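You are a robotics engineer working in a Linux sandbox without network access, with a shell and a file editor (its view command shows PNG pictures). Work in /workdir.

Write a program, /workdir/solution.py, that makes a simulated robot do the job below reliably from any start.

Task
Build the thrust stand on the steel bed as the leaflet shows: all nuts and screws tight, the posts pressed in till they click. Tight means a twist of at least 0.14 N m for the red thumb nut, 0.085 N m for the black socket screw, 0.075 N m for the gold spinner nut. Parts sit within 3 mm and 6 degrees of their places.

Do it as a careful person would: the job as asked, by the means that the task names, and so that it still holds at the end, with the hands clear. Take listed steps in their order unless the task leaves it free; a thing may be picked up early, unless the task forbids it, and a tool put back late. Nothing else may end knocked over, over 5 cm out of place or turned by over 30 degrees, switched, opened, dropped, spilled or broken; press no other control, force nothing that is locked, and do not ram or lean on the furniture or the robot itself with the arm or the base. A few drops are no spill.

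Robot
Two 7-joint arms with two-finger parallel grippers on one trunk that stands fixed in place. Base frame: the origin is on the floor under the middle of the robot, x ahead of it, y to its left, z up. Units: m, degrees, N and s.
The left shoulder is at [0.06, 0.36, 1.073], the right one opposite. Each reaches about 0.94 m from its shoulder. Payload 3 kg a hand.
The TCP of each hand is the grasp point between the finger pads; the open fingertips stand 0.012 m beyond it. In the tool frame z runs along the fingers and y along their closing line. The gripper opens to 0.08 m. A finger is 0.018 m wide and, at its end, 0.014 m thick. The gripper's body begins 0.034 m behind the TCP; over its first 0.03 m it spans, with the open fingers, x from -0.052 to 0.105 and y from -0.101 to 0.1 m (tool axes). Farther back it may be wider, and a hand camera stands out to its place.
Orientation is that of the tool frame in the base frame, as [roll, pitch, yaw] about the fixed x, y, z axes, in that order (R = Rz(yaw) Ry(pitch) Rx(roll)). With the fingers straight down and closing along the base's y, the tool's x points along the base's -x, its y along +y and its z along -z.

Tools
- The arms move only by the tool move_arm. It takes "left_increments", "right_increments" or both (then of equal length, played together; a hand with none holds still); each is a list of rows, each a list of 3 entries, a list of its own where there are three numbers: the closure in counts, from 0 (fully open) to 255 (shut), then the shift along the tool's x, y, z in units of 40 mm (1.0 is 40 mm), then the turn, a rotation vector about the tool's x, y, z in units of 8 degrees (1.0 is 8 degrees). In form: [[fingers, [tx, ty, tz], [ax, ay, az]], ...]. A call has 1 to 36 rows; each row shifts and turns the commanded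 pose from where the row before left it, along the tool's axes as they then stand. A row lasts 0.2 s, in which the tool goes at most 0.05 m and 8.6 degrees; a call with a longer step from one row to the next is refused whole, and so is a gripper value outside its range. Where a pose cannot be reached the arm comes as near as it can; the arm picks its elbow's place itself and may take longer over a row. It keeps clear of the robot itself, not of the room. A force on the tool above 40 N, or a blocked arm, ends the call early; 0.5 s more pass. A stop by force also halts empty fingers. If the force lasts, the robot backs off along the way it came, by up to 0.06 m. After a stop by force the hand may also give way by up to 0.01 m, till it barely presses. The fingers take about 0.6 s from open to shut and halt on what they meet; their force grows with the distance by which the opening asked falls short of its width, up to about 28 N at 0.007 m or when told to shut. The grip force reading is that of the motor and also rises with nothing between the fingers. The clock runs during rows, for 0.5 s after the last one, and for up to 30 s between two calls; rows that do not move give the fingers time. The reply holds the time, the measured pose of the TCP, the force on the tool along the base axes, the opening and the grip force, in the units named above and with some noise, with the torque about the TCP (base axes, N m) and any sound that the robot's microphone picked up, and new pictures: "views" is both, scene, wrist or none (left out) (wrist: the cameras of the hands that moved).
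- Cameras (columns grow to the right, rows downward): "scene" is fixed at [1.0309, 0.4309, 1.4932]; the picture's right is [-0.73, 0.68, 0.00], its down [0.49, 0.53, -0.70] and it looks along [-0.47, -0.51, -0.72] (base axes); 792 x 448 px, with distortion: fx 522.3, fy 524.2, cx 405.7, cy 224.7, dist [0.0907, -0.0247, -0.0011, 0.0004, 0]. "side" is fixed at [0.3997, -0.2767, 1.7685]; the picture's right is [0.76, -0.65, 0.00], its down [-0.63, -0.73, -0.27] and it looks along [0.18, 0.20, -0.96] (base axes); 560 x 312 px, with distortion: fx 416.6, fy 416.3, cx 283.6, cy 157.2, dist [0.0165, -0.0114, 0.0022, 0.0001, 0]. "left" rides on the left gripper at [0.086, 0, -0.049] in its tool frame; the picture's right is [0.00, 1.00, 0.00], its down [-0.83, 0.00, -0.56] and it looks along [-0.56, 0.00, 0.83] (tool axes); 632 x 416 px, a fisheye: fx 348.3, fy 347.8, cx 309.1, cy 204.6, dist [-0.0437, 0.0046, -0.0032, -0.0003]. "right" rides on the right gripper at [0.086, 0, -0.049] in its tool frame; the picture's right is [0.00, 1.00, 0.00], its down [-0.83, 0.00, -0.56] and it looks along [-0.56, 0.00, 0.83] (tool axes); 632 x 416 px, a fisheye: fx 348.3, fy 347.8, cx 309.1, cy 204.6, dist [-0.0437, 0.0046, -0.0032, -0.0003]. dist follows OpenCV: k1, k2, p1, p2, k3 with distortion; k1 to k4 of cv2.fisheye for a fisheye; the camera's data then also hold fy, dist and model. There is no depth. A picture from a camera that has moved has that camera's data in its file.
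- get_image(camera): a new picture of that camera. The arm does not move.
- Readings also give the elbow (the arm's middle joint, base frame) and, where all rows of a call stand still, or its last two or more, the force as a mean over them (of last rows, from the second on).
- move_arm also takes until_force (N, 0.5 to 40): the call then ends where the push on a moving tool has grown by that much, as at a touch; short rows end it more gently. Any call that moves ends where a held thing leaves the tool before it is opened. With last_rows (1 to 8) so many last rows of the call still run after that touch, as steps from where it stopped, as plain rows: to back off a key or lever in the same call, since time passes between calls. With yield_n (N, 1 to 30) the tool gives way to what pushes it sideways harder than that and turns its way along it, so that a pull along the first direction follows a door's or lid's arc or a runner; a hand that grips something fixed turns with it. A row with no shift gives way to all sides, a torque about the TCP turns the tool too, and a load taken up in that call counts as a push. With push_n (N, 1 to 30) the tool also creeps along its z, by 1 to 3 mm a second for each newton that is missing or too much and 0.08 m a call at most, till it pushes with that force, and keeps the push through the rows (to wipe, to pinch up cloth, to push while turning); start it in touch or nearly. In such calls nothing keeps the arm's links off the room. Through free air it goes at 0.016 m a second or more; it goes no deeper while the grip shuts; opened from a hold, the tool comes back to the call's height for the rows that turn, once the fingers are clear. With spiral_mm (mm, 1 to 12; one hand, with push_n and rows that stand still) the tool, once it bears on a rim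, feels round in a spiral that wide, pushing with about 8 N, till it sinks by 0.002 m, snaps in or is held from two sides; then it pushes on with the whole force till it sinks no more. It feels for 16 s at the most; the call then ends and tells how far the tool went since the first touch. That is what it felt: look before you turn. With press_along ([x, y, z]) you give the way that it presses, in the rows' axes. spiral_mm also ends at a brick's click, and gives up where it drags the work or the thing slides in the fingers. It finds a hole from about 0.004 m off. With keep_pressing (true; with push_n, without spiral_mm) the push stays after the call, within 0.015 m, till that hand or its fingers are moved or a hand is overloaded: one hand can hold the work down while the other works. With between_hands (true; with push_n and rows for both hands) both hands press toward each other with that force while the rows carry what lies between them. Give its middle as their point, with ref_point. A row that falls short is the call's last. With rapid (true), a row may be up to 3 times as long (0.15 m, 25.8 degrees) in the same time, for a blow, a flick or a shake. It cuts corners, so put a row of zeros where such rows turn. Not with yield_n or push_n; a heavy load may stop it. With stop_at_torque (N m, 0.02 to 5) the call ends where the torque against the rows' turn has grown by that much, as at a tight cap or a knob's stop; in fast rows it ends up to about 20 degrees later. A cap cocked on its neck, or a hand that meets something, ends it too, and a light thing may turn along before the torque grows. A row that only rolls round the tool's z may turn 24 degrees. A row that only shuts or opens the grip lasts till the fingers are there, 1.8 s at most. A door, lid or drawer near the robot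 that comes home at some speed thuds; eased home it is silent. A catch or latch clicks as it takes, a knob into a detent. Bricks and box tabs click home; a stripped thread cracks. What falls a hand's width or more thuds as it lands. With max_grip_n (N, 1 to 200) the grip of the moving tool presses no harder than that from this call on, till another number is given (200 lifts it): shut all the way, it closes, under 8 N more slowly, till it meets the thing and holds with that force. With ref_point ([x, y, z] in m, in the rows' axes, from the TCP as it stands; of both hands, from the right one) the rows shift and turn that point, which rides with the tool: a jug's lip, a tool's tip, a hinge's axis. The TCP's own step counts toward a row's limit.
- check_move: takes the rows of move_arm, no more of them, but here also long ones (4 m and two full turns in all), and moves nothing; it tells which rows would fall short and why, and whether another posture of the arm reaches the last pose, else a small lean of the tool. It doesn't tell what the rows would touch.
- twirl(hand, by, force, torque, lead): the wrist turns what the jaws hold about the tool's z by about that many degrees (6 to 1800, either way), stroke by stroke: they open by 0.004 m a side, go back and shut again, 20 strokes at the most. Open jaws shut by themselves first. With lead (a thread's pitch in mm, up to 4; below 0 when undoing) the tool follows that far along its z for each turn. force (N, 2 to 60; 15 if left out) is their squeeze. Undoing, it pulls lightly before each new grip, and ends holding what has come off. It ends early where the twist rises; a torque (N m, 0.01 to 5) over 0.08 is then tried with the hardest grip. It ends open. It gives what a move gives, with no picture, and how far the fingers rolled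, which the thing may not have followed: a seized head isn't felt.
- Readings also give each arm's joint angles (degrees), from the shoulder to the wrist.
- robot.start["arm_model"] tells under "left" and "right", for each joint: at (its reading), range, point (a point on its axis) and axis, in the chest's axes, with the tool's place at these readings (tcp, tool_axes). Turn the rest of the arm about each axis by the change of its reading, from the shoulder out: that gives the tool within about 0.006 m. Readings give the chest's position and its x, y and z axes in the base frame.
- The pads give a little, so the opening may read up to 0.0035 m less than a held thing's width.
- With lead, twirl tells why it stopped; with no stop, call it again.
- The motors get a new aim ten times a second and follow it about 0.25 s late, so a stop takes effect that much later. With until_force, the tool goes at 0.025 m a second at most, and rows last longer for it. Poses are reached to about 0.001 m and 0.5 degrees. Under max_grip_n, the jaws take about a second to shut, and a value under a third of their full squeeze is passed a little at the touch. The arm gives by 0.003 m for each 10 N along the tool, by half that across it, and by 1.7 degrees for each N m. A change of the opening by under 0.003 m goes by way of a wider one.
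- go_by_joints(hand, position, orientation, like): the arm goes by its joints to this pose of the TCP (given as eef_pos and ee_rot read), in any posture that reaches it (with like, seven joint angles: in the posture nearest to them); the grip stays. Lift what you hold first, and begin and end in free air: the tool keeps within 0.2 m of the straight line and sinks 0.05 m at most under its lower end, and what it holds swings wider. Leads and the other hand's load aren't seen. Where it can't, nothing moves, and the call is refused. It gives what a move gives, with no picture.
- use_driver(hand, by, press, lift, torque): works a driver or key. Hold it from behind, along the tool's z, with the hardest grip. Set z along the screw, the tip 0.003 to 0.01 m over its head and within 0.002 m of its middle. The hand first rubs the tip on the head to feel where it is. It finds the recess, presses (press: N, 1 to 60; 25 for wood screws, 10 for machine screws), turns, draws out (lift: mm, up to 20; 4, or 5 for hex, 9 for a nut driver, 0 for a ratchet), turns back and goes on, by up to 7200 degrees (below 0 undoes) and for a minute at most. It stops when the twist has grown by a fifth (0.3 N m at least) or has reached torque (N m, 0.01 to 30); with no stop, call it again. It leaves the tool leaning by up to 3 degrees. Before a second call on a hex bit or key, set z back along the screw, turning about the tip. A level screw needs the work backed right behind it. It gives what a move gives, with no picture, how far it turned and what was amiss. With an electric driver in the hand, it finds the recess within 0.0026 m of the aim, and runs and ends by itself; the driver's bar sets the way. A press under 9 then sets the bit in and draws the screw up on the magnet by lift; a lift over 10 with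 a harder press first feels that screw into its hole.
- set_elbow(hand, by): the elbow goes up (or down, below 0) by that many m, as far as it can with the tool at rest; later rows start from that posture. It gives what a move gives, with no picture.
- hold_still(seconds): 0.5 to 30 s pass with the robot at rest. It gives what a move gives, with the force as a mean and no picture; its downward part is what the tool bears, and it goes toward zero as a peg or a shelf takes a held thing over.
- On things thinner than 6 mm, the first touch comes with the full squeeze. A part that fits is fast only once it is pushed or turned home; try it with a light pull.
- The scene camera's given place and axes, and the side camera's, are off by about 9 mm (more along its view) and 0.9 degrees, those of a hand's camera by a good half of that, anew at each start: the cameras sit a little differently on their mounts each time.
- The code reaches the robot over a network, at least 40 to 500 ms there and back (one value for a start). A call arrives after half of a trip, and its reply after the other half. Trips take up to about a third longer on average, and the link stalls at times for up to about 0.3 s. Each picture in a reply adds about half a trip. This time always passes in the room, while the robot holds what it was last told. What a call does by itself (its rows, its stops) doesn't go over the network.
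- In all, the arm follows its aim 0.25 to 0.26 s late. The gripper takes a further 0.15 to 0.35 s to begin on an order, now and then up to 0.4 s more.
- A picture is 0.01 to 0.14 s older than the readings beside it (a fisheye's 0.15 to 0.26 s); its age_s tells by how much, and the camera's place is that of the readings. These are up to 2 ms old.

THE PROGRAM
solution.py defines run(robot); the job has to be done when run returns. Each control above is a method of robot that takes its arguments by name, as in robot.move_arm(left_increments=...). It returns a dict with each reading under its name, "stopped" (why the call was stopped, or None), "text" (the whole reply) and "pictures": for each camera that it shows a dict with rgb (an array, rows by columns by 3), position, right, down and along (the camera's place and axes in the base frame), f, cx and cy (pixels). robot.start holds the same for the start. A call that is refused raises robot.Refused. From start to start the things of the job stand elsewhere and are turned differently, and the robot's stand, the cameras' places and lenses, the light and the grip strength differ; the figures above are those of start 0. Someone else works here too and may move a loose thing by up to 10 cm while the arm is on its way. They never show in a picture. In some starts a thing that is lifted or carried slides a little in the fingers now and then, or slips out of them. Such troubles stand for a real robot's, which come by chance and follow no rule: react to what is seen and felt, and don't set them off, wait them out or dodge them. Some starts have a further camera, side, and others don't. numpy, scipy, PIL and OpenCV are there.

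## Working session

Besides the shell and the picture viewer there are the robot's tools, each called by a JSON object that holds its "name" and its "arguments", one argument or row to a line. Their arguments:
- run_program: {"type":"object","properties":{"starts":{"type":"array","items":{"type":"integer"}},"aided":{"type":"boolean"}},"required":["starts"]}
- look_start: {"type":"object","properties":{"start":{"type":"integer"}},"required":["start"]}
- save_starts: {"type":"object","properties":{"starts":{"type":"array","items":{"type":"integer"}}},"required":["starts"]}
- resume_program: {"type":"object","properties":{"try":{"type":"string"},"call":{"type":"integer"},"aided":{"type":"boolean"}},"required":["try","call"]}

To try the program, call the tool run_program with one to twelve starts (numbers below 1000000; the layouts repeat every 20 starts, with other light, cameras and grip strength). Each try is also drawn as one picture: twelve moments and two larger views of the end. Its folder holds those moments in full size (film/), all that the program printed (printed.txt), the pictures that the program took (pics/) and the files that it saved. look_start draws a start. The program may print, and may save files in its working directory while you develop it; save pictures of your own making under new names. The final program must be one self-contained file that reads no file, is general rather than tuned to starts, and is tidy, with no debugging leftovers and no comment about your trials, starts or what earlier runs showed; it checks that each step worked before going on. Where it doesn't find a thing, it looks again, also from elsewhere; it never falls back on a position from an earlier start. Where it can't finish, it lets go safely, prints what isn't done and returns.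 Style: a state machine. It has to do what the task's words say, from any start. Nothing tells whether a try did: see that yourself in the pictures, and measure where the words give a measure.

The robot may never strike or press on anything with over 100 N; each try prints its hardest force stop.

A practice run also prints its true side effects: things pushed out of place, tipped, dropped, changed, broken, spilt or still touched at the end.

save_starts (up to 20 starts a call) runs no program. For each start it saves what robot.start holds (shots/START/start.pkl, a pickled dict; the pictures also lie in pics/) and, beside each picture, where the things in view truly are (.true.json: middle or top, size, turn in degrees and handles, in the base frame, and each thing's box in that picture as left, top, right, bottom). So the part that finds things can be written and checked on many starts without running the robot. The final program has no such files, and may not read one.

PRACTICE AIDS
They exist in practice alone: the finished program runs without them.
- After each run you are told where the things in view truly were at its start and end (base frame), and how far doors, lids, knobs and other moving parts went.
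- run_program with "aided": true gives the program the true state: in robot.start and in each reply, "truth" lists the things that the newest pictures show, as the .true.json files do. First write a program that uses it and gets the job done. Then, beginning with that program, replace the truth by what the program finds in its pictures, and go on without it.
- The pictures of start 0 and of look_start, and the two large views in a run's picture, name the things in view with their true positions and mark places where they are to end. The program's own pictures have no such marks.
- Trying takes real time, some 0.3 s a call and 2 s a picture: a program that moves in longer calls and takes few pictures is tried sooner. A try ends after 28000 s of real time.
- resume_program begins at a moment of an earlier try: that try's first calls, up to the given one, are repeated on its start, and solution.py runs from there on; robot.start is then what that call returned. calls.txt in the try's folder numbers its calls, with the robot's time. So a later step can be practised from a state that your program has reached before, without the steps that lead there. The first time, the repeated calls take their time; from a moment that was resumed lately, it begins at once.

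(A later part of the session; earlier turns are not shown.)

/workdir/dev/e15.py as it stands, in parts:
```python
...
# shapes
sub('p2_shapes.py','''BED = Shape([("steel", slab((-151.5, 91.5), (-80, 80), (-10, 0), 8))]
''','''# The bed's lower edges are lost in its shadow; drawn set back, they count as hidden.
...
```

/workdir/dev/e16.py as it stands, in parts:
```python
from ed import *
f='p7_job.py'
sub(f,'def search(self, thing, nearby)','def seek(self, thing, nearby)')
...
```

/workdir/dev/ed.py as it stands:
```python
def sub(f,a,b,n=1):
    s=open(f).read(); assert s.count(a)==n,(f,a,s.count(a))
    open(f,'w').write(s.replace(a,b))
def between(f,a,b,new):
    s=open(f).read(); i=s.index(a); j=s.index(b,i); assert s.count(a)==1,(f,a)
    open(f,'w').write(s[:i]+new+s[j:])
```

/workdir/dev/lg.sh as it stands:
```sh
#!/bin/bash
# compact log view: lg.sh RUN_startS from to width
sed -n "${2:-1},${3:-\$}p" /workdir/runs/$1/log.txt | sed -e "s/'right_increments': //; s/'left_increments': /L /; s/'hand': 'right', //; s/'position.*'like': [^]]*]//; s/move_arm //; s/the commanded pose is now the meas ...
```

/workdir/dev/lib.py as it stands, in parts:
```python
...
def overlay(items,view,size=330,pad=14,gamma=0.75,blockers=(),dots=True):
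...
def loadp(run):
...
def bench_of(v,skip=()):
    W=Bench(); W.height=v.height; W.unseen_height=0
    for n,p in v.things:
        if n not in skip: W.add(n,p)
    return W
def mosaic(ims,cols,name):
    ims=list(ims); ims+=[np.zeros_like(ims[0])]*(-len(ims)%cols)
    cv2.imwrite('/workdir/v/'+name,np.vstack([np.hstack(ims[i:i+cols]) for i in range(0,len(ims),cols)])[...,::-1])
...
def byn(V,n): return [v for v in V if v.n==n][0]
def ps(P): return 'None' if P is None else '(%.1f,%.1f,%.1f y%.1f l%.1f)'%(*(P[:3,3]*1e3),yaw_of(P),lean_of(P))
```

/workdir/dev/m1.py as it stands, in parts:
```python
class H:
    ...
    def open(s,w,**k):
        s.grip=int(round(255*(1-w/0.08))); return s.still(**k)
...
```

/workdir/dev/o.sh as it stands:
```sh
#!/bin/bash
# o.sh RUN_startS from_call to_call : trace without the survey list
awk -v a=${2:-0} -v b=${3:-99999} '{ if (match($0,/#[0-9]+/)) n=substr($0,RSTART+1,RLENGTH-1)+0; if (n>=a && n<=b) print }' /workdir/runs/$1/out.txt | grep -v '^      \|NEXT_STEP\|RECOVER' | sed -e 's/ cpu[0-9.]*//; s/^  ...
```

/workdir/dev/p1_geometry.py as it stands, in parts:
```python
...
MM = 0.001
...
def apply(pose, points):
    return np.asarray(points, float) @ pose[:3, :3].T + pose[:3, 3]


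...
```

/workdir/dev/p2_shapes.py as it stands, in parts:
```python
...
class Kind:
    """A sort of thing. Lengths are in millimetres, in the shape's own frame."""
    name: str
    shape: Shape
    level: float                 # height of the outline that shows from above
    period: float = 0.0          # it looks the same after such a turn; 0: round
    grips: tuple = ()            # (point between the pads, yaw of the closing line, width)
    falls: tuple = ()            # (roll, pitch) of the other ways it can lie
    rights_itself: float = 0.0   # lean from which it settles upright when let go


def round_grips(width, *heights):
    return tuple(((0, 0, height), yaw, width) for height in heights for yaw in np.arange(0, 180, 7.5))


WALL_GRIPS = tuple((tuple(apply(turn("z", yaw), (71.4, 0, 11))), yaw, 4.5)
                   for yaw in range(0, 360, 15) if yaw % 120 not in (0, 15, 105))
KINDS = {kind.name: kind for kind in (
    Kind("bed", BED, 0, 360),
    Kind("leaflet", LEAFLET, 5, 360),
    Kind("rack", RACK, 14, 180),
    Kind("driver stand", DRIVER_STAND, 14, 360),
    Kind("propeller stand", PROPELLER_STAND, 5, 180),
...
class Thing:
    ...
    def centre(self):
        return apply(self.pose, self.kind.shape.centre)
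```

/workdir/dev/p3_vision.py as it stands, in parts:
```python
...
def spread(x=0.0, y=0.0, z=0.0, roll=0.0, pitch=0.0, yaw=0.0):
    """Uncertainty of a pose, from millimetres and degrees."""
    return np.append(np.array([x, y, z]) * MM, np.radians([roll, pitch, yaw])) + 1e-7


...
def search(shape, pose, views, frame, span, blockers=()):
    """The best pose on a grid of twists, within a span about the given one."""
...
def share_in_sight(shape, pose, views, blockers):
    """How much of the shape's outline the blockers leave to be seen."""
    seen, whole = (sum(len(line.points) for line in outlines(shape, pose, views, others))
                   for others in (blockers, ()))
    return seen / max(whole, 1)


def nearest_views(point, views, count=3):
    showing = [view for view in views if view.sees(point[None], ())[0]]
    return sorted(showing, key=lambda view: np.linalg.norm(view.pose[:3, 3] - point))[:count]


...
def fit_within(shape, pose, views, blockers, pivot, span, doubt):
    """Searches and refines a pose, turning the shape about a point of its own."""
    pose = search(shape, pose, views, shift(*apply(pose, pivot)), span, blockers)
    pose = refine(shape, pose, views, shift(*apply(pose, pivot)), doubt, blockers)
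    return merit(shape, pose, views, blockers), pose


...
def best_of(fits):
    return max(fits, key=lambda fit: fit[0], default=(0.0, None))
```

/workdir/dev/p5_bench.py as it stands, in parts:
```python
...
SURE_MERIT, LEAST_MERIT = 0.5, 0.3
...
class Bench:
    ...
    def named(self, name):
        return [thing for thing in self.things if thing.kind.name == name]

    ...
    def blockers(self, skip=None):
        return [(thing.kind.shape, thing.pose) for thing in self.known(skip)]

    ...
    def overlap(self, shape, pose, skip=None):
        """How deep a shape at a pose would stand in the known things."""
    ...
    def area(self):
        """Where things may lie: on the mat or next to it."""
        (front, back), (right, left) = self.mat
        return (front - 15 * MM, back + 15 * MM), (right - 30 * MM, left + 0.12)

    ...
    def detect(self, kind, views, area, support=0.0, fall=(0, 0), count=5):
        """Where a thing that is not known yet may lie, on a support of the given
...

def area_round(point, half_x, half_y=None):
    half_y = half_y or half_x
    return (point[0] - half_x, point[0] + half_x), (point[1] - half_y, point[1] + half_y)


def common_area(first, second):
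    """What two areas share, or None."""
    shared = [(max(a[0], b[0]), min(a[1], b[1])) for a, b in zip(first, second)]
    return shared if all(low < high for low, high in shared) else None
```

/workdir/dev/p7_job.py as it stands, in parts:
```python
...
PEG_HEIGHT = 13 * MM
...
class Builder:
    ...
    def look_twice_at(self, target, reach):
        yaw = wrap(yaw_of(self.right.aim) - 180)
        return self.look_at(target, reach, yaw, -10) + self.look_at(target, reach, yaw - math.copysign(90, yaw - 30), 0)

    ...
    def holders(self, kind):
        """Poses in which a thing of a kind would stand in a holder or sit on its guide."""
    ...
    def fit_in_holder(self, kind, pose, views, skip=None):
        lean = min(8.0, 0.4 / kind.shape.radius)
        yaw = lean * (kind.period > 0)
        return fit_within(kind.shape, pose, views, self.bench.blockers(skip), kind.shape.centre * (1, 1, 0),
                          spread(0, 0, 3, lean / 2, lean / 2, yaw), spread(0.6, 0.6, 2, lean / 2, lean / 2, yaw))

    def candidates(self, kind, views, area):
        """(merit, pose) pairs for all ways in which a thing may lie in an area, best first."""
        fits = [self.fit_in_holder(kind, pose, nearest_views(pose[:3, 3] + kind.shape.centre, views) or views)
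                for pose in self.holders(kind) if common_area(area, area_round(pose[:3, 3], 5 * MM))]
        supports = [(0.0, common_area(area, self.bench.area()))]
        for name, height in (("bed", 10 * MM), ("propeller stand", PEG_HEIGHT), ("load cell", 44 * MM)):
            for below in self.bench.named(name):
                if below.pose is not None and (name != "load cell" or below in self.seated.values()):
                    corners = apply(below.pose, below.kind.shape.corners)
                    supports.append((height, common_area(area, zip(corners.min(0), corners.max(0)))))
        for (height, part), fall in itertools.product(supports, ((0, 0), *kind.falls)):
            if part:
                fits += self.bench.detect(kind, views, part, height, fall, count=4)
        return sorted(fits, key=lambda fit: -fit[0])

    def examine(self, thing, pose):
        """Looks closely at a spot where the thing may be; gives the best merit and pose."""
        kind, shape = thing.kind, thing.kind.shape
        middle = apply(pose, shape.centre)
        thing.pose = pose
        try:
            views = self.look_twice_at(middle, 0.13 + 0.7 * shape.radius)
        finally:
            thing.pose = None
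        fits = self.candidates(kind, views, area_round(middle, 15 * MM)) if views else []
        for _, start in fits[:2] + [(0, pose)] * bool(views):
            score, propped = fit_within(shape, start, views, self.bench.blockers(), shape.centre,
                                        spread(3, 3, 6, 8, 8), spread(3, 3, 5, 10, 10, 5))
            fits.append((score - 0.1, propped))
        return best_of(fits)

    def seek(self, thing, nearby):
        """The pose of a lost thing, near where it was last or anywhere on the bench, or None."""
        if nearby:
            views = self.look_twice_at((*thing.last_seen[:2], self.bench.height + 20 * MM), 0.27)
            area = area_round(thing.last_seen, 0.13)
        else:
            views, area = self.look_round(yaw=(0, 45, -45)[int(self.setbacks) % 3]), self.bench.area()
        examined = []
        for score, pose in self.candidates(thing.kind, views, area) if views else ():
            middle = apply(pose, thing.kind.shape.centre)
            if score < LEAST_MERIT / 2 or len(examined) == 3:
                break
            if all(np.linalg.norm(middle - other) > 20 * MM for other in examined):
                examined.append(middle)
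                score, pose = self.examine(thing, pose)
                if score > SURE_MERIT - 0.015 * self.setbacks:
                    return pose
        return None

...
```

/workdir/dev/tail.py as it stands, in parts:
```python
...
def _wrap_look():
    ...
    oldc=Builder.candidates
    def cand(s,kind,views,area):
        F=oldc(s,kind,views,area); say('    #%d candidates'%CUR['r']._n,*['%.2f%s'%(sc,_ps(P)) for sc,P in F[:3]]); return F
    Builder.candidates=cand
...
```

View /workdir/v/a.png

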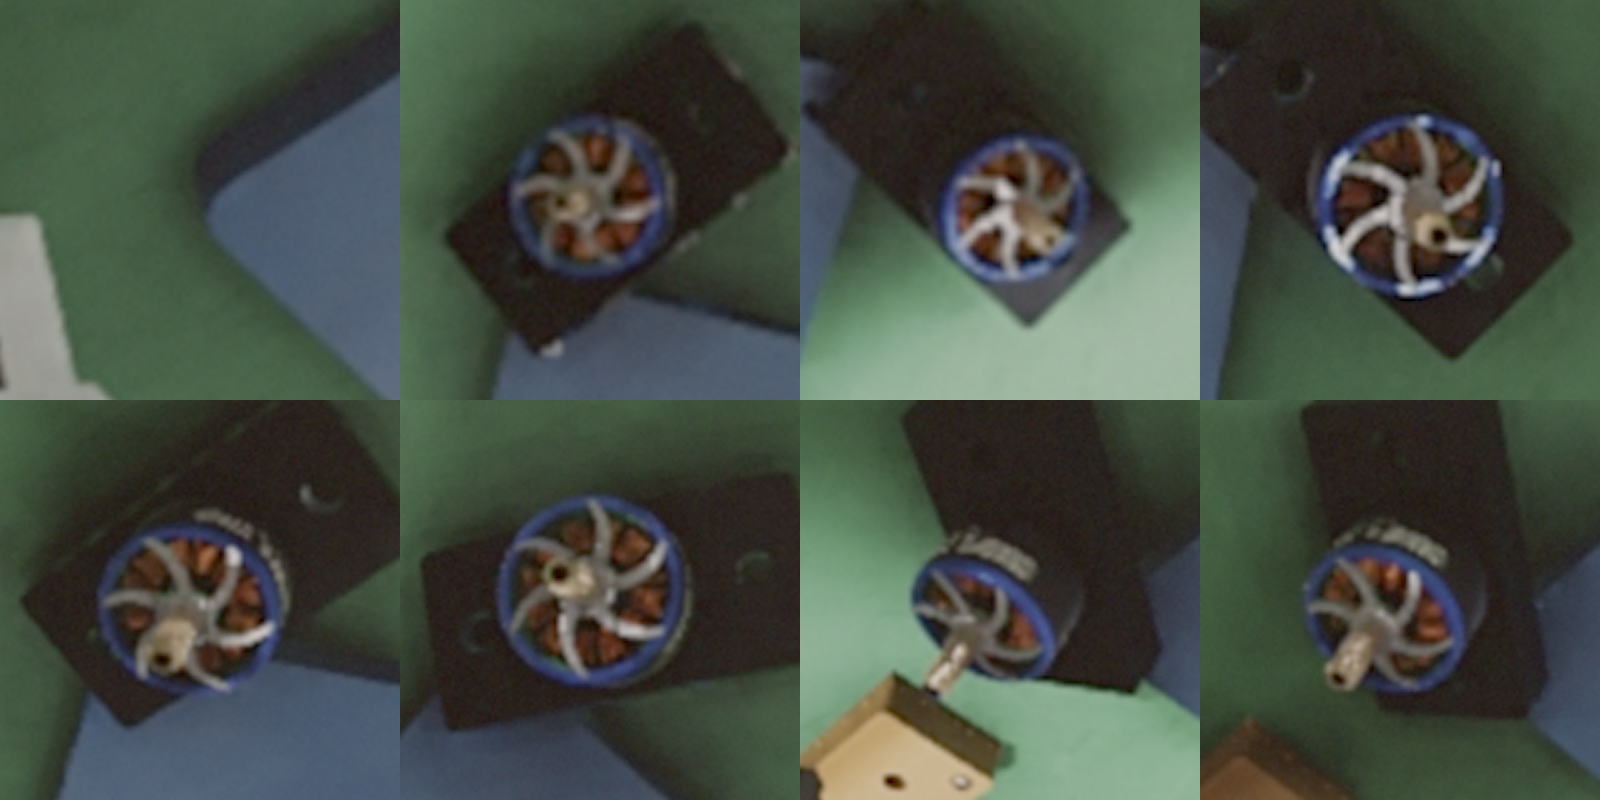

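```bash
cd /workdir/dev && python3 - <<'EOF'
from ed import *
between('p7_job.py','    def candidates(self, kind, views, area):','    def seek(self','''    def candidates(self, kind, views, area):
        """(merit, pose) pairs for the ways in which a thing may lie in an area, best first:
        in a holder, flat on something or, failing that, propped against something."""
        bench, shape = self.bench, kind.shape
        fits = [self.fit_in_holder(kind, pose, nearest_views(pose[:3, 3] + shape.centre, views) or views)
                for pose in self.holders(kind) if common_area(area, area_round(pose[:3, 3], 5 * MM))]
        supports = [(0.0, common_area(area, bench.area()))]
        for name, height in (("bed", 10 * MM), ("propeller stand", PEG_HEIGHT), ("load cell", 44 * MM)):
            for below in bench.named(name):
                if below.pose is not None and (name != "load cell" or below in self.seated.values()):
                    corners = apply(below.pose, below.kind.shape.corners)
                    supports.append((height, common_area(area, zip(corners.min(0), corners.max(0)))))
        for falls, count in ((kind.rests, 4), (kind.propped_rests, 1)):
            found = [fit for (height, part), fall in itertools.product(supports, falls) if part
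                     for fit in bench.detect(kind, views, part, height, fall, count)]
            for _, start in sorted(found, key=lambda fit: -fit[0])[:4]:
                seeing = nearest_views(apply(start, shape.centre), views) or views
                score, pose = fit_within(shape, start, seeing, bench.blockers(), shape.centre,
                                         spread(3, 3, 6, 8, 8), spread(3, 3, 5, 10, 10, 5))
                if bench.overlap(shape, pose) < 3 * MM:
                    found.append((score - 0.1, pose))
            fits += found
            if best_of(fits)[0] > SURE_MERIT:
                break
        return sorted(fits, key=lambda fit: -fit[0])

    def examine(self, thing, pose):
        """Looks closely at a spot where the thing may be; gives the best merit and pose."""
        middle = apply(pose, thing.kind.shape.centre)
        thing.pose = pose
        try:
            views = self.look_twice_at(middle, 0.13 + 0.7 * thing.kind.shape.radius)
        finally:
            thing.pose = None
        return best_of(self.candidates(thing.kind, views, area_round(middle, 20 * MM)) if views else [])

''')
sub('p2_shapes.py','''settles upright when let go
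''','''settles upright when let go

    @property
    def rests(self):
        return (0, 0), *self.falls

    @property
    def propped_rests(self):
        """(roll, pitch) of the ways it can lie with one side up on something."""
        steps = range(-30, 31, 15)
        tilts = [tilt for tilt in itertools.product(steps if self.period else [0], steps) if 0 < math.hypot(*tilt) < 35]
        return [(roll + aside, pitch + along) for roll, pitch in self.rests for aside, along in tilts]
''')
EOF
cat > t48.py <<'EOF'
# replay of a search: run part near-views.. -- close-views..
from lib import *
import sys
class B(Builder):
    def __init__(s): s.step=None; s.seated={}
def builder(v,mat):
    b=B(); b.bench=bench_of(v); b.bench.mat=mat
    c=b.bench.named('load cell')[0]
    if c.pose is not None and c.pose[2,3]>0.755: b.seated['c']=c
    return b
def mat_of(run):
    import re; return eval(re.search(r'mat (\[\[.*\]\])',open('/workdir/runs/%s/out.txt'%run).read())[1])
if __name__=='__main__':
    run,name=sys.argv[1:3]; V=loadp(run); kind=KINDS[name]; ims=[]
    for spec in sys.argv[3:]:
        ns,xy,half=spec.split(':'); views=[byn(V,int(n)) for n in ns.split(',')]; b=builder(views[-1],mat_of(run))
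        for t in b.bench.named(name):
            if t.pose is not None and np.hypot(*(t.centre[:2]-np.array(eval(xy))/1e3))<0.04: t.pose=None
        t0=time.time(); F=b.candidates(kind,views,area_round(np.array(eval(xy))/1e3,float(half)/1e3))
        print(spec,'%.0fs'%(time.time()-t0),*['%.2f%s'%(sc,ps(P)) for sc,P in F[:4]],flush=True)
        ims+=[overlay([(kind.shape,F[0][1])],v,size=300) for v in views[:2]]
    mosaic(ims,4,'a.png')
EOF
python3 t48.py 015_start20 motor 212,214:660,-240:130 216,218:635,-252:20 236,238:660,-240:130 244,246:640,-240:20 224,226,228,230,232,234:700,-150:500
```

```text
212,214:660,-240:130 77s 0.56(636.4,-253.8,743.3 y142.1 l15.0) 0.55(636.6,-251.8,744.3 y145.5 l18.0) 0.49(633.3,-249.3,746.1 y150.2 l21.1) 0.49(633.0,-249.1,746.2 y-29.5 l21.5)
216,218:635,-252:20 18s 0.38(640.2,-247.5,747.2 y-37.5 l30.0) 0.32(637.2,-255.3,755.4 y139.0 l33.2) 0.30(639.8,-247.7,746.2 y-39.2 l28.7) 0.29(634.7,-262.8,747.7 y155.4 l15.0)
236,238:660,-240:130 78s 0.46(637.9,-254.4,743.3 y-52.1 l15.0) 0.45(638.0,-254.6,743.3 y126.7 l15.0) 0.37(626.0,-261.8,743.3 y-57.0 l15.0) 0.37(626.0,-261.8,743.3 y123.2 l15.0)
244,246:640,-240:20 30s 0.54(636.9,-251.4,744.0 y-33.7 l18.6) 0.50(636.6,-253.0,743.3 y-38.2 l15.0) 0.41(638.2,-254.9,743.3 y124.7 l15.0) 0.35(642.5,-247.7,747.2 y-44.0 l30.0)
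224,226,228,230,232,234:700,-150:500 182s 0.66(636.5,-251.2,743.3 y146.5 l15.0) 0.64(636.8,-250.9,744.3 y146.6 l18.3) 0.64(637.1,-250.7,744.9 y146.6 l20.9) 0.52(637.8,-246.2,747.2 y-25.7 l30.0)
```

View /workdir/v/a.png

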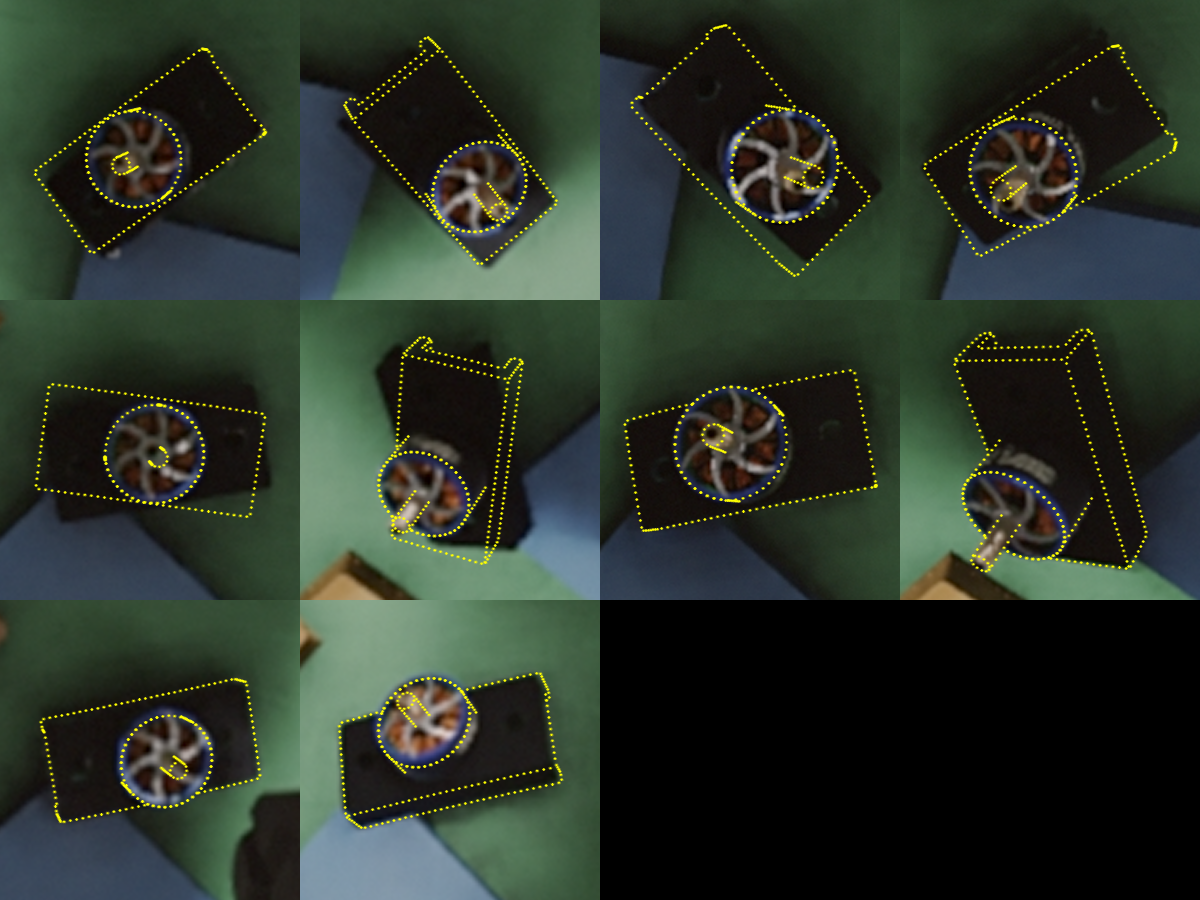

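```bash
cd /workdir/dev && python3 - <<'EOF'
from ed import *
between('p7_job.py','''        for falls, count in ((kind.rests, 4)''','''            if best_of(fits)[0] > SURE_MERIT:''','''        for falls, count in ((kind.rests, 4), (kind.propped_rests, 1)):
            found = [fit for (height, part), fall in itertools.product(supports, falls) if part
                     for fit in bench.detect(kind, views, part, height, fall, count)]
            likeliest = [pose for _, pose in sorted(found, key=lambda fit: -fit[0])[:4]]
            fits += found + [bench.fit_propped(kind, pose, views) for pose in likeliest + list(guesses)]
''')
sub('p7_job.py','def candidates(self, kind, views, area):','def candidates(self, kind, views, area, guesses=()):')
sub('p7_job.py','area_round(middle, 20 * MM)) if views','area_round(middle, 20 * MM), [pose]) if views')
sub('p5_bench.py','''

def area_round(''','''
    def fit_propped(self, kind, pose, views):
        """Fits a thing that may lean any way; its merit is docked for that freedom."""
        shape, blockers = kind.shape, self.blockers()
        views = nearest_views(apply(pose, shape.centre), views) or views
        lean = min(10.0, 0.5 / shape.radius)
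        best = 0.0, pose
        for _ in range(5):
            score, pose = fit_within(shape, pose, views, blockers, shape.centre,
                                     spread(3, 3, 5, lean, lean, lean), spread(3, 3, 5, 10, 10, 10))
            score *= min(1, 0.3 + share_in_sight(shape, pose, views, blockers))
            if score < best[0] + 0.01 or self.overlap(shape, pose) > 3 * MM:
                break
            best = score, pose
        return best[0] - 0.08, best[1]


def area_round(''')
sub('tail.py','''    def cand(s,kind,views,area):
        F=oldc(s,kind,views,area);''','''    def cand(s,kind,views,area,*a):
        F=oldc(s,kind,views,area,*a);''')
EOF
(python3 t48.py 015_start20 motor 212,214:660,-240:130 216,218:635,-252:20 236,238:660,-240:130 244,246:640,-240:20 292,294:640,-240:20)
```

```text
212,214:660,-240:130 83s 0.64(637.0,-251.2,744.7 y147.0 l19.0) 0.64(637.1,-251.3,744.9 y147.0 l19.0) 0.64(637.0,-251.2,744.8 y147.0 l19.0) 0.56(636.4,-253.8,743.3 y142.1 l15.0)
216,218:635,-252:20 19s 0.38(640.2,-247.5,747.2 y-37.5 l30.0) 0.33(639.8,-247.7,746.2 y-39.3 l28.7) 0.32(637.2,-255.3,755.4 y139.0 l33.2) 0.29(634.7,-262.8,747.7 y155.4 l15.0)
236,238:660,-240:130 77s 0.60(637.0,-251.2,744.2 y-33.3 l18.7) 0.48(636.3,-253.8,741.9 y141.6 l13.0) 0.46(637.9,-254.4,743.3 y-52.1 l15.0) 0.45(638.0,-254.6,743.3 y126.7 l15.0)
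244,246:640,-240:20 29s 0.57(637.1,-251.3,744.0 y-33.4 l19.1) 0.50(636.6,-253.0,743.3 y-38.2 l15.0) 0.46(636.3,-253.1,742.9 y-36.5 l14.6) 0.41(638.2,-254.9,743.3 y124.7 l15.0)
292,294:640,-240:20 30s 0.59(637.1,-251.0,744.8 y-33.4 l19.7) 0.59(637.1,-251.0,744.8 y146.6 l19.7) 0.39(637.4,-245.6,747.2 y-22.7 l30.0) 0.35(637.3,-251.0,745.1 y-172.4 l20.1)
```

```bash
cd /workdir/dev && grep -H '!!' ../runs/015_start*/out.txt | grep -v start14 | grep -v start20 | sed 's/.*runs.015_//' | cut -c1-120; grep -h use_driver ../runs/015_start*/log.txt | grep -o 'STOP.*\|turned.*' | cut -c1-200 | sed 's/[0-9.]\+/N/g' | sort | uniq -c | sort -rn
```

```text
start12/out.txt:  !! #39 Dropped the spacer has slipped out of the fingers
start15/out.txt:  !! #391 Trouble no steady view of the spinner nut was had
start16/out.txt:  !! #602 Trouble the right arm was stopped on its way: stopped in row 15 (right hand): the arm was bloc
start19/out.txt:  !! #87 Dropped the thumb nut has slipped out of the fingers
start19/out.txt:  !! #248 Trouble the screw touched something too early
start30/out.txt:  !! #85 Trouble no steady view of the thumb nut was had
start30/out.txt:  !! #296 Trouble the screw is not tight yet
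start30/out.txt:  !! #316 Trouble the screw is not tight yet
start30/out.txt:  !! #359 Trouble the screw is not tight yet
start30/out.txt:  !! #637 Trouble the guard ring is no longer where it was
start30/out.txt:  !! #702 Trouble the right arm was stopped on its way: stopped in row 10 (right hand): the arm was bloc
start37/out.txt:  !! #326 Trouble the screw is not tight yet
start37/out.txt:  !! #338 Trouble the screw is not tight yet
start37/out.txt:  !! #454 Trouble the spinner nut has to be gripped anew
start7/out.txt:  !! #320 Trouble the screw is not tight yet
start7/out.txt:  !! #349 Trouble the screw is not tight yet
start7/out.txt:  !! #366 Trouble the screw is not tight yet
start8/out.txt:  !! #202 Trouble the motor is no longer where it was
start8/out.txt:  !! #344 Trouble the screw is not tight yet
     52 turned: N
     20 STOP the twist has grown turned: N | stopped: the twist has grown
      9 STOP the bit has found no recess turned: N | stopped: the bit has found no recess
```

```bash
cd /workdir/dev && ./o.sh 015_start7 300 385 | cut -c1-150 | grep -v "bed err"; ./lg.sh 015_start7 305 380 250 | grep -B2 -A1 use_driver | cut -c1-235
```

```text
#303 in hand 0.80 moved(-0.1,0.4,0.1) turned 0.3 driver err(-0.2,-0.5,-0.2) yaw-0.2 tl0
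#303 settle 0.86 (508.4,-426.9,739.4 y-90.0 l0.0) driver stand
#303 settle 0.86 (508.4,-426.9,739.4 y-90.0 l0.0) driver stand
#303 t864 DRIVE driver sb0.0
#306 in hand 0.82 moved(0.2,-0.0,0.2) turned 0.2 driver err(0.0,0.1,0.5) yaw-0.3 tl0
!! #320 Trouble the screw is not tight yet
#320 t928 DRIVE driver sb1.0
#323 in hand 0.80 moved(0.1,-0.1,0.2) turned 0.1 driver err(-0.3,0.3,0.1) yaw-0.0 tl1
!! #349 Trouble the screw is not tight yet
#349 t1117 DRIVE driver sb2.0
#352 in hand 0.79 moved(0.1,-0.4,-0.1) turned 0.3 driver err(0.1,0.6,-0.8) yaw-0.1 tl2
!! #366 Trouble the screw is not tight yet
#366 t1198 DRIVE driver sb3.0
#369 in hand 0.78 moved(-1.3,-2.4,1.4) turned 3.5 driver err(0.3,0.0,0.3) yaw0.0 tl4
#369 t1201 CARRY driver sb4.0
#371 in hand 0.88 moved(-0.1,-0.2,0.0) turned 0.1 driver err(-0.8,-0.7,0.9) yaw0.2 tl1
#371 settle 0.85 (508.3,-427.4,739.4 y-90.0 l0.0) driver stand
#371 settle 0.85 (508.3,-427.4,739.4 y-90.0 l0.0) driver stand
#371 t1206 SET_IN driver sb4.0
#381 t1223 CHECK driver sb4.0
#382 settle 0.86 (508.2,-427.2,739.4 y-90.0 l0.0) driver stand
#382 settle 0.86 (508.2,-427.2,739.4 y-90.0 l0.0) driver stand
#382 holder 0.76 (508.3,-427.3,744.1 y-91.7 l0.9) rel (-0.0,0.1,0.7 y-1.8 l0.9) driver err(-0.8,-0.2,-0.4) yaw-1.7 tl1
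#382 t1224 GRIP driver sb4.0
grasp right tool(508.1,-425.5,861.1 y28.3 l0.9) [0. 0. 4.] open39
#384 settle 0.86 (508.2,-427.3,739.4 y-89.9 l0.0) driver stand
#384 settle 0.86 (508.2,-427.3,739.4 y-89.9 l0.0) driver stand
#384 holder 0.78 (508.3,-427.3,743.9 y-92.5 l1.0) rel  driver err(-0.7,-0.1,-0.6) yaw-2.5 tl1
grasp right tool(508.3,-425.3,860.9 y27.5 l1.0) [0. 0. 4.] open39
#315 {1 rows g255} t879.5 p[0.587,-0.1516,0.9222] r[-179.9,0.2,-119.7] F[0.4,0.0,-1.1] w0.0227 gf23.3  
#316 {1 rows g255} t880.4 p[0.5877,-0.1503,0.9224] r[-179.6,-0.2,-120.2] F[-0.1,0.6,-0.9] w0.0227 gf23.2  
#317 use_driver {by: 3600,press: 10,lift: 5,torque: 0.13} t924.8 p[0.5873,-0.1503,0.9181] r[-180.0,-0.4,-77.9] F[-0.9,-0.7,5.0] w0.0226 gf23.5 STOP the bit has found no recess turned: 0.0 | stopped: the bit has found no recess
#318 {6 rows g255,until_force: 3.0} t925.8 p[0.5874,-0.1503,0.9181] r[-179.8,-0.3,-77.9] F[0.3,0.6,0.6] w0.0226 gf23.2 STOP stopped in row 2: TOUCH
--
#332 {1 rows g255} t941.4 p[0.5889,-0.1502,0.9212] r[179.8,0.0,-90.0] F[-1.1,0.0,-0.4] w0.0227 gf22.7  
#333 {1 rows g255} t942.4 p[0.5877,-0.1501,0.9212] r[-179.7,0.0,-90.0] F[0.1,0.1,-0.1] w0.0227 gf22.5  
#334 use_driver {by: 3600,press: 10,lift: 5,torque: 0.13} t994.3 p[0.587,-0.1509,0.92] r[-179.8,0.4,111.1] F[-1.0,0.5,-0.2] w0.0227 gf23.2  turned: 81.0
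#335 {1 rows g255} t995.4 p[0.5869,-0.1521,0.9201] r[-180.0,-0.1,111.6] F[-0.5,0.0,-0.9] w0.0227 gf23.1  
--
#338 {1 rows g255} t998.1 p[0.5867,-0.1515,0.9199] r[180.0,-0.1,111.1] F[0.8,0.0,-0.6] w0.0227 gf23.2  
#339 {1 rows g255} t999.0 p[0.5868,-0.1524,0.9198] r[180.0,-0.1,111.1] F[0.6,0.0,-0.5] w0.0227 gf23.0  
#340 use_driver {by: 3600,press: 10,lift: 5,torque: 0.13} t1046.2 p[0.5854,-0.1509,0.9204] r[180.0,-0.3,119.8] F[0.1,0.7,0.0] w0.0227 gf23.1  turned: 655.0
#341 {1 rows g255} t1047.2 p[0.5855,-0.1507,0.9205] r[179.9,-0.3,119.8] F[-0.3,0.3,-0.4] w0.0227 gf23.3  
--
#344 {1 rows g255} t1050.1 p[0.5842,-0.1493,0.9197] r[179.9,0.1,119.8] F[0.5,-0.6,-1.0] w0.0227 gf22.6  
#345 {1 rows g255} t1051.0 p[0.5843,-0.1504,0.9196] r[179.8,0.1,119.8] F[-0.2,0.2,-0.7] w0.0227 gf22.8  
#346 use_driver {by: 3600,press: 10,lift: 5,torque: 0.13} t1113.8 p[0.5885,-0.1506,0.9142] r[179.9,-0.3,-38.2] F[-1.0,-1.5,1.2] w0.0227 gf23.2 STOP the bit has found no recess turned: 0.0 | stopped: the bit has found no recess
#347 {6 rows g255,until_force: 3.0} t1114.8 p[0.5884,-0.1505,0.9142] r[179.9,-0.4,-38.2] F[0.6,0.1,-0.6] w0.0227 gf23.0 STOP stopped in row 2: TOUCH
--
#361 {1 rows g255} t1130.5 p[0.5867,-0.1494,0.9222] r[-179.8,0.0,-45.0] F[0.5,-0.6,-0.4] w0.0227 gf23.1  
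#362 {1 rows g255} t1131.4 p[0.5888,-0.1493,0.922] r[179.4,0.0,-45.0] F[-1.0,-0.5,-0.6] w0.0227 gf23.7  
#363 use_driver {by: 3600,press: 10,lift: 5,torque: 0.13} t1194.2 p[0.5881,-0.1505,0.9148] r[180.0,-0.6,-114.5] F[-0.8,0.7,-1.0] w0.0227 gf23.1 STOP the bit has found no recess turned: 0.0 | stopped: the bit has found no recess
#364 {6 rows g255,until_force: 3.0} t1195.9 p[0.5878,-0.1504,0.906] r[-179.9,-0.6,-114.4] F[0.5,-0.7,-0.8] w0.0226 gf22.9 STOP stopped in row 5: TOUCH
```

```bash
cd /workdir/dev && for s in 30 37 8; do echo == $s; grep -B1 use_driver ../runs/015_start$s/log.txt | grep -v '^--' | sed -E "s/ \[[0-9]+\]//; s/\{[^}]*\}//; s/q\[[^]]*\]//; s/ M\[[^]]*\]//; s/\| stopped.*//" | cut -c1-190; grep -h "in hand.*driver" ../runs/015_start$s/out.txt; done
```

```text
== 30
#292 move_arm   t815.3 p[0.5361, -0.151, 0.9211] r[-179.9, 0.1, -179.7] F[-0.6, -0.7, -0.7] w0.0227 gf22.0  
#293 use_driver   t878.1 p[0.5378, -0.1528, 0.9173] r[179.9, -0.2, -35.2] F[0.4, 0.4, 0.5] w0.0227 gf21.3 STOP the bit has found no recess turned: 0.0 
#302 move_arm   t888.4 p[0.5378, -0.1511, 0.9224] r[179.9, 0.3, -29.8] F[0.4, -0.1, -1.3] w0.0227 gf22.7  
#303 use_driver   t942.0 p[0.5354, -0.1539, 0.9216] r[179.8, 0.5, 120.0] F[0.6, -0.3, -0.5] w0.0227 gf22.0  turned: 382.0
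#306 move_arm   t944.4 p[0.5365, -0.1547, 0.9216] r[-180.0, 0.0, 120.0] F[1.5, 0.4, -1.3] w0.0227 gf21.7  
#307 use_driver   t1001.1 p[0.5331, -0.1592, 0.9126] r[-179.7, 1.9, 108.1] F[0.1, -0.5, -1.3] w0.0227 gf22.6  turned: 242.0
#312 move_arm   t1005.1 p[0.5329, -0.1631, 0.9125] r[180.0, 0.1, 108.1] F[-0.7, 0.3, -0.2] w0.0227 gf21.7  
#313 use_driver   t1068.0 p[0.5333, -0.1582, 0.9055] r[-179.7, 2.5, -71.2] F[-0.3, -0.7, 0.4] w0.0227 gf21.8 STOP the bit has found no recess turned: 0.0 
#353 move_arm   t1126.7 p[0.5364, -0.1508, 0.9218] r[-179.9, 0.0, -179.9] F[0.5, 0.4, -0.6] w0.0226 gf21.8  
#354 use_driver   t1183.9 p[0.5365, -0.1536, 0.9213] r[-179.8, 0.1, 113.5] F[0.1, 0.1, -0.5] w0.0226 gf22.1  turned: 262.0
#355 move_arm   t1184.7 p[0.5364, -0.1536, 0.9211] r[-179.7, 0.1, 113.5] F[-0.4, 0.8, -0.8] w0.0226 gf22.1  
#356 use_driver   t1197.0 p[0.5365, -0.1512, 0.9153] r[-179.7, 0.8, 117.6] F[0.4, 0.3, -0.6] w0.0226 gf21.3 STOP the bit has found no recess turned: 0.0 
#367 move_arm   t1208.8 p[0.5363, -0.1519, 0.9221] r[179.8, 0.0, 120.1] F[0.1, -0.6, -0.9] w0.0226 gf22.1  
#368 use_driver   t1250.4 p[0.5373, -0.1513, 0.9085] r[-179.8, 0.4, 170.6] F[1.0, 1.4, 0.9] w0.0226 gf22.1 STOP the twist has grown turned: 257.0 
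#380 move_arm   t1262.8 p[0.5362, -0.1998, 0.9204] r[-179.9, 0.2, 165.0] F[0.0, 0.4, -0.9] w0.0226 gf21.9  
#381 use_driver   t1326.3 p[0.5358, -0.2001, 0.9182] r[-179.9, 0.4, 111.4] F[-0.2, -0.4, -0.2] w0.0226 gf21.9  turned: 512.0
#383 move_arm   t1327.9 p[0.5359, -0.1999, 0.9177] r[-179.9, 0.4, 111.4] F[0.4, -0.6, -1.5] w0.0226 gf21.5  
#384 use_driver   t1378.8 p[0.5374, -0.2003, 0.9154] r[-179.6, 0.7, 115.5] F[0.2, -0.5, -0.6] w0.0226 gf22.0  turned: 665.0
#388 move_arm   t1381.9 p[0.5378, -0.2016, 0.9154] r[-179.6, 0.1, 115.5] F[-0.5, -0.1, -0.7] w0.0226 gf21.6  
#389 use_driver   t1429.8 p[0.5375, -0.2001, 0.9139] r[-179.5, 0.9, 111.0] F[-0.1, -0.7, -0.7] w0.0226 gf21.5  turned: 504.0
#391 move_arm   t1431.4 p[0.5369, -0.2024, 0.9135] r[179.9, -0.1, 111.0] F[-0.1, -0.7, -1.8] w0.0226 gf22.5  
#392 use_driver   t1448.6 p[0.5383, -0.1998, 0.9075] r[-179.9, 1.1, -173.6] F[0.1, 0.2, -0.2] w0.0226 gf22.0 STOP the twist has grown turned: 64.0 
    #285 in hand 0.72 moved(0.4,0.2,0.1) turned 0.2 driver err(-0.6,0.9,-0.2) yaw1.0 truelean0
    #288 in hand 0.77 moved(0.5,-0.1,0.8) turned 0.3 driver err(-0.1,-0.1,0.6) yaw0.8 truelean0
    #299 in hand 0.83 moved(0.1,-0.1,0.0) turned 0.1 driver err(0.2,-0.4,0.4) yaw-0.3 truelean1
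    #319 in hand 0.72 moved(0.4,-2.1,1.4) turned 2.7 driver err(-0.6,-0.2,0.4) yaw-0.1 truelean3
    #321 in hand 0.81 moved(-0.3,0.3,-0.2) turned 0.4 driver err(-0.3,0.7,0.9) yaw0.4 truelean0
    #344 in hand 0.80 moved(0.2,0.2,0.3) turned 0.1 driver err(0.0,0.6,-0.0) yaw-0.9 truelean0
    #347 in hand 0.84 moved(0.3,0.0,0.3) turned 0.2 driver err(-0.8,0.1,0.9) yaw-0.0 truelean1
    #361 in hand 0.80 moved(-0.0,0.2,0.1) turned 0.2 driver err(0.5,0.5,0.6) yaw-0.0 truelean1
    #372 in hand 0.78 moved(0.8,-0.1,0.4) turned 0.1 driver err(-0.1,0.3,0.5) yaw-0.1 truelean0
    #395 in hand 0.76 moved(-0.2,0.3,-0.2) turned 0.3 driver err(0.7,-0.5,-1.2) yaw-0.1 truelean1
    #443 in hand 0.81 moved(0.1,0.1,0.3) turned 0.1 driver err(-0.7,-0.1,-0.2) yaw-0.0 truelean0
    #446 in hand 0.87 moved(-0.1,0.2,0.1) turned 0.1 driver err(-0.0,0.1,0.7) yaw-0.2 truelean4
    #546 in hand 0.83 moved(-0.2,0.5,0.2) turned 0.2 driver err(-0.5,0.0,-0.4) yaw0.6 truelean11
    #548 in hand 0.84 moved(-0.2,0.0,0.2) turned 0.2 driver err(-0.7,0.1,-0.1) yaw0.1 truelean1
== 37
#290 move_arm   t791.3 p[0.5886, -0.2007, 0.921] r[-179.9, -0.1, -120.1] F[0.2, -0.5, -0.1] w0.0224 gf35.1  
#291 use_driver   t859.5 p[0.587, -0.2012, 0.9193] r[179.7, 0.7, 100.5] F[0.5, -0.6, -0.4] w0.0224 gf34.7  turned: 121.0
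#296 move_arm   t863.9 p[0.588, -0.2025, 0.9192] r[179.9, 0.0, 100.4] F[0.9, -0.2, -1.1] w0.0224 gf34.9  
#297 use_driver   t913.7 p[0.5873, -0.2021, 0.9182] r[-180.0, 0.5, 106.6] F[0.3, 0.2, -0.2] w0.0224 gf34.7  turned: 131.0
#302 move_arm   t918.0 p[0.5884, -0.2026, 0.9187] r[-179.8, 0.1, 106.2] F[0.5, -0.3, -0.3] w0.0224 gf34.6  
#303 use_driver   t985.2 p[0.5863, -0.201, 0.917] r[179.8, 0.9, 102.8] F[0.5, -0.1, -0.4] w0.0224 gf34.7  turned: 161.0
#306 move_arm   t987.8 p[0.5874, -0.2031, 0.9168] r[180.0, -0.2, 102.8] F[-0.7, -0.4, -1.2] w0.0224 gf35.3  
#307 use_driver   t1051.6 p[0.5867, -0.2019, 0.9185] r[179.9, 0.7, 105.6] F[0.1, 0.3, -1.2] w0.0224 gf35.0  turned: 311.0
#311 move_arm   t1055.1 p[0.5867, -0.2025, 0.9184] r[179.8, 0.4, 105.2] F[-0.3, -0.2, -1.3] w0.0224 gf35.3  
#312 use_driver   t1089.8 p[0.5873, -0.2016, 0.9086] r[-179.4, 0.8, -45.8] F[0.2, 0.5, 0.3] w0.0224 gf34.8 STOP the twist has grown turned: 278.0 
#322 move_arm   t1101.4 p[0.5867, -0.2484, 0.921] r[-179.6, 0.0, -45.0] F[-0.2, 0.5, -0.5] w0.0224 gf34.5  
#323 use_driver   t1164.4 p[0.5888, -0.2496, 0.9162] r[179.9, 1.1, -116.7] F[-0.1, 0.5, 0.8] w0.0224 gf35.0 STOP the bit has found no recess turned: 0.0 
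#334 move_arm   t1176.5 p[0.5885, -0.2481, 0.921] r[-179.8, 0.2, -120.0] F[0.1, 0.3, -0.8] w0.0224 gf34.9  
#335 use_driver   t1223.3 p[0.5889, -0.2491, 0.9158] r[-179.9, 1.0, -51.0] F[-0.5, -0.6, 4.9] w0.0224 gf34.3 STOP the bit has found no recess turned: 0.0 
#349 move_arm   t1238.4 p[0.5867, -0.2472, 0.9221] r[-180.0, -0.3, -45.1] F[-0.2, -0.1, -0.4] w0.0224 gf34.6  
#350 use_driver   t1288.9 p[0.5869, -0.2498, 0.9191] r[-179.8, 1.0, 101.0] F[-0.3, 0.1, -1.2] w0.0224 gf34.5  turned: 534.0
#355 move_arm   t1293.2 p[0.5867, -0.2524, 0.9187] r[-179.9, -0.2, 101.1] F[-0.3, 0.3, -1.6] w0.0226 gf35.4  
#356 use_driver   t1352.0 p[0.5868, -0.2496, 0.9177] r[179.9, 0.8, 107.7] F[-1.3, 0.0, -1.6] w0.0227 gf35.1  turned: 644.0
#360 move_arm   t1355.5 p[0.5877, -0.2508, 0.9173] r[-179.8, 0.1, 107.7] F[0.4, -0.3, -0.9] w0.0227 gf34.6  
#361 use_driver   t1430.7 p[0.5886, -0.2495, 0.9085] r[179.8, 1.2, 142.7] F[0.1, 0.1, 0.6] w0.0224 gf34.6 STOP the twist has grown turned: 48.0 
    #280 in hand 0.81 moved(-0.2,-0.0,1.2) turned 0.1 driver err(-0.1,-0.4,0.4) yaw0.0 truelean0
    #283 in hand 0.78 moved(0.2,-0.1,0.1) turned 0.1 driver err(0.1,-0.0,1.0) yaw-0.2 truelean1
    #316 in hand 0.81 moved(0.4,-0.5,-0.2) turned 0.6 driver err(-0.2,-0.4,0.2) yaw0.0 truelean1
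    #328 in hand 0.75 moved(0.2,0.1,0.1) turned 0.2 driver err(0.3,0.2,0.8) yaw0.1 truelean1
    #341 in hand 0.81 moved(0.0,-0.2,-0.0) turned 0.1 driver err(0.3,-0.3,0.4) yaw-0.3 truelean1
    #364 in hand 0.82 moved(-0.2,0.2,0.0) turned 0.2 driver err(0.2,0.1,-0.1) yaw-0.2 truelean0
    #405 in hand 0.60 moved(-0.0,0.3,0.1) turned 0.2 driver err(0.8,-0.0,-0.0) yaw-0.3 truelean0
    #408 in hand 0.76 moved(-0.4,-0.2,0.2) turned 0.2 driver err(0.4,-0.7,0.6) yaw-0.3 truelean4
    #515 in hand 0.81 moved(-0.0,0.2,0.0) turned 0.1 driver err(-0.2,0.3,-0.1) yaw0.4 truelean11
    #517 in hand 0.82 moved(0.4,-0.1,0.3) turned 0.2 driver err(-0.1,0.3,0.2) yaw-0.0 truelean1
== 8
#308 move_arm   t841.9 p[0.6381, -0.251, 0.9214] r[180.0, 0.0, 134.9] F[0.1, 0.0, -1.2] w0.0227 gf30.2  
#309 use_driver   t907.1 p[0.6362, -0.2519, 0.9201] r[-179.6, 0.3, 71.9] F[0.7, -0.1, -0.9] w0.0227 gf30.5  turned: 382.0
#311 move_arm   t908.9 p[0.6356, -0.2529, 0.9205] r[-179.7, -0.2, 72.0] F[-0.8, 0.1, 0.0] w0.0227 gf29.8  
#312 use_driver   t969.5 p[0.6369, -0.2513, 0.9188] r[-179.8, 0.4, 99.1] F[0.7, 0.4, -0.6] w0.0227 gf30.0  turned: 604.0
#316 move_arm   t973.0 p[0.6367, -0.2519, 0.9184] r[180.0, 0.0, 99.1] F[0.9, 0.3, -0.6] w0.0227 gf29.7  
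#317 use_driver   t1010.9 p[0.6378, -0.2502, 0.908] r[-179.3, 0.2, -160.8] F[1.0, -0.5, 0.2] w0.0227 gf29.9 STOP the twist has grown turned: 615.0 
#331 move_arm   t1026.6 p[0.6373, -0.299, 0.9208] r[-179.8, 0.4, -164.9] F[0.1, -0.2, -1.3] w0.0227 gf29.7  
#332 use_driver   t1086.0 p[0.637, -0.2993, 0.9209] r[179.9, 0.7, 65.8] F[-0.3, 0.3, -1.4] w0.0227 gf30.0  turned: 341.0
#337 move_arm   t1090.4 p[0.6369, -0.3005, 0.9214] r[179.8, 0.0, 65.7] F[0.4, -0.7, -0.4] w0.0227 gf30.0  
#338 use_driver   t1137.9 p[0.6369, -0.3, 0.9165] r[-179.9, 0.5, 66.7] F[0.0, 0.8, 0.0] w0.0227 gf30.1  turned: 270.0
#340 move_arm   t1139.7 p[0.6365, -0.3007, 0.9168] r[-180.0, 0.0, 66.7] F[-0.3, -0.2, -1.4] w0.0227 gf30.2  
#341 use_driver   t1202.6 p[0.6384, -0.2985, 0.9126] r[-179.5, 0.6, -107.5] F[-0.5, 0.1, -0.1] w0.0227 gf30.1 STOP the bit has found no recess turned: 0.0 
#356 move_arm   t1218.6 p[0.639, -0.2993, 0.9204] r[179.9, -0.3, -105.1] F[0.2, -0.4, 0.0] w0.0227 gf29.9  
#357 use_driver   t1268.2 p[0.637, -0.3009, 0.9156] r[180.0, 1.1, 69.0] F[-0.8, 0.0, -0.6] w0.0227 gf29.8  turned: 593.0
#359 move_arm   t1270.0 p[0.6361, -0.3029, 0.9158] r[180.0, 0.1, 69.0] F[-0.2, 0.6, -0.5] w0.0227 gf30.2  
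#360 use_driver   t1292.3 p[0.6374, -0.2993, 0.9077] r[-179.1, 1.5, -107.2] F[0.4, 0.5, -0.4] w0.0227 gf29.9 STOP the twist has grown turned: 52.0 
    #295 in hand 0.72 moved(-0.0,-0.4,0.3) turned 0.4 driver err(0.1,-0.3,-0.4) yaw-0.9 truelean0
    #298 in hand 0.86 moved(0.0,-0.0,0.2) turned 0.1 driver err(-0.2,0.1,0.0) yaw-0.2 truelean0
    #321 in hand 0.81 moved(-0.1,0.2,-0.1) turned 0.3 driver err(0.3,-0.4,-0.0) yaw0.0 truelean0
    #346 in hand 0.61 moved(0.0,-0.2,-0.1) turned 0.2 driver err(0.1,0.7,-1.1) yaw-0.2 truelean0
    #364 in hand 0.78 moved(0.1,1.5,0.5) turned 0.6 driver err(0.3,-0.4,-0.6) yaw0.1 truelean1
```

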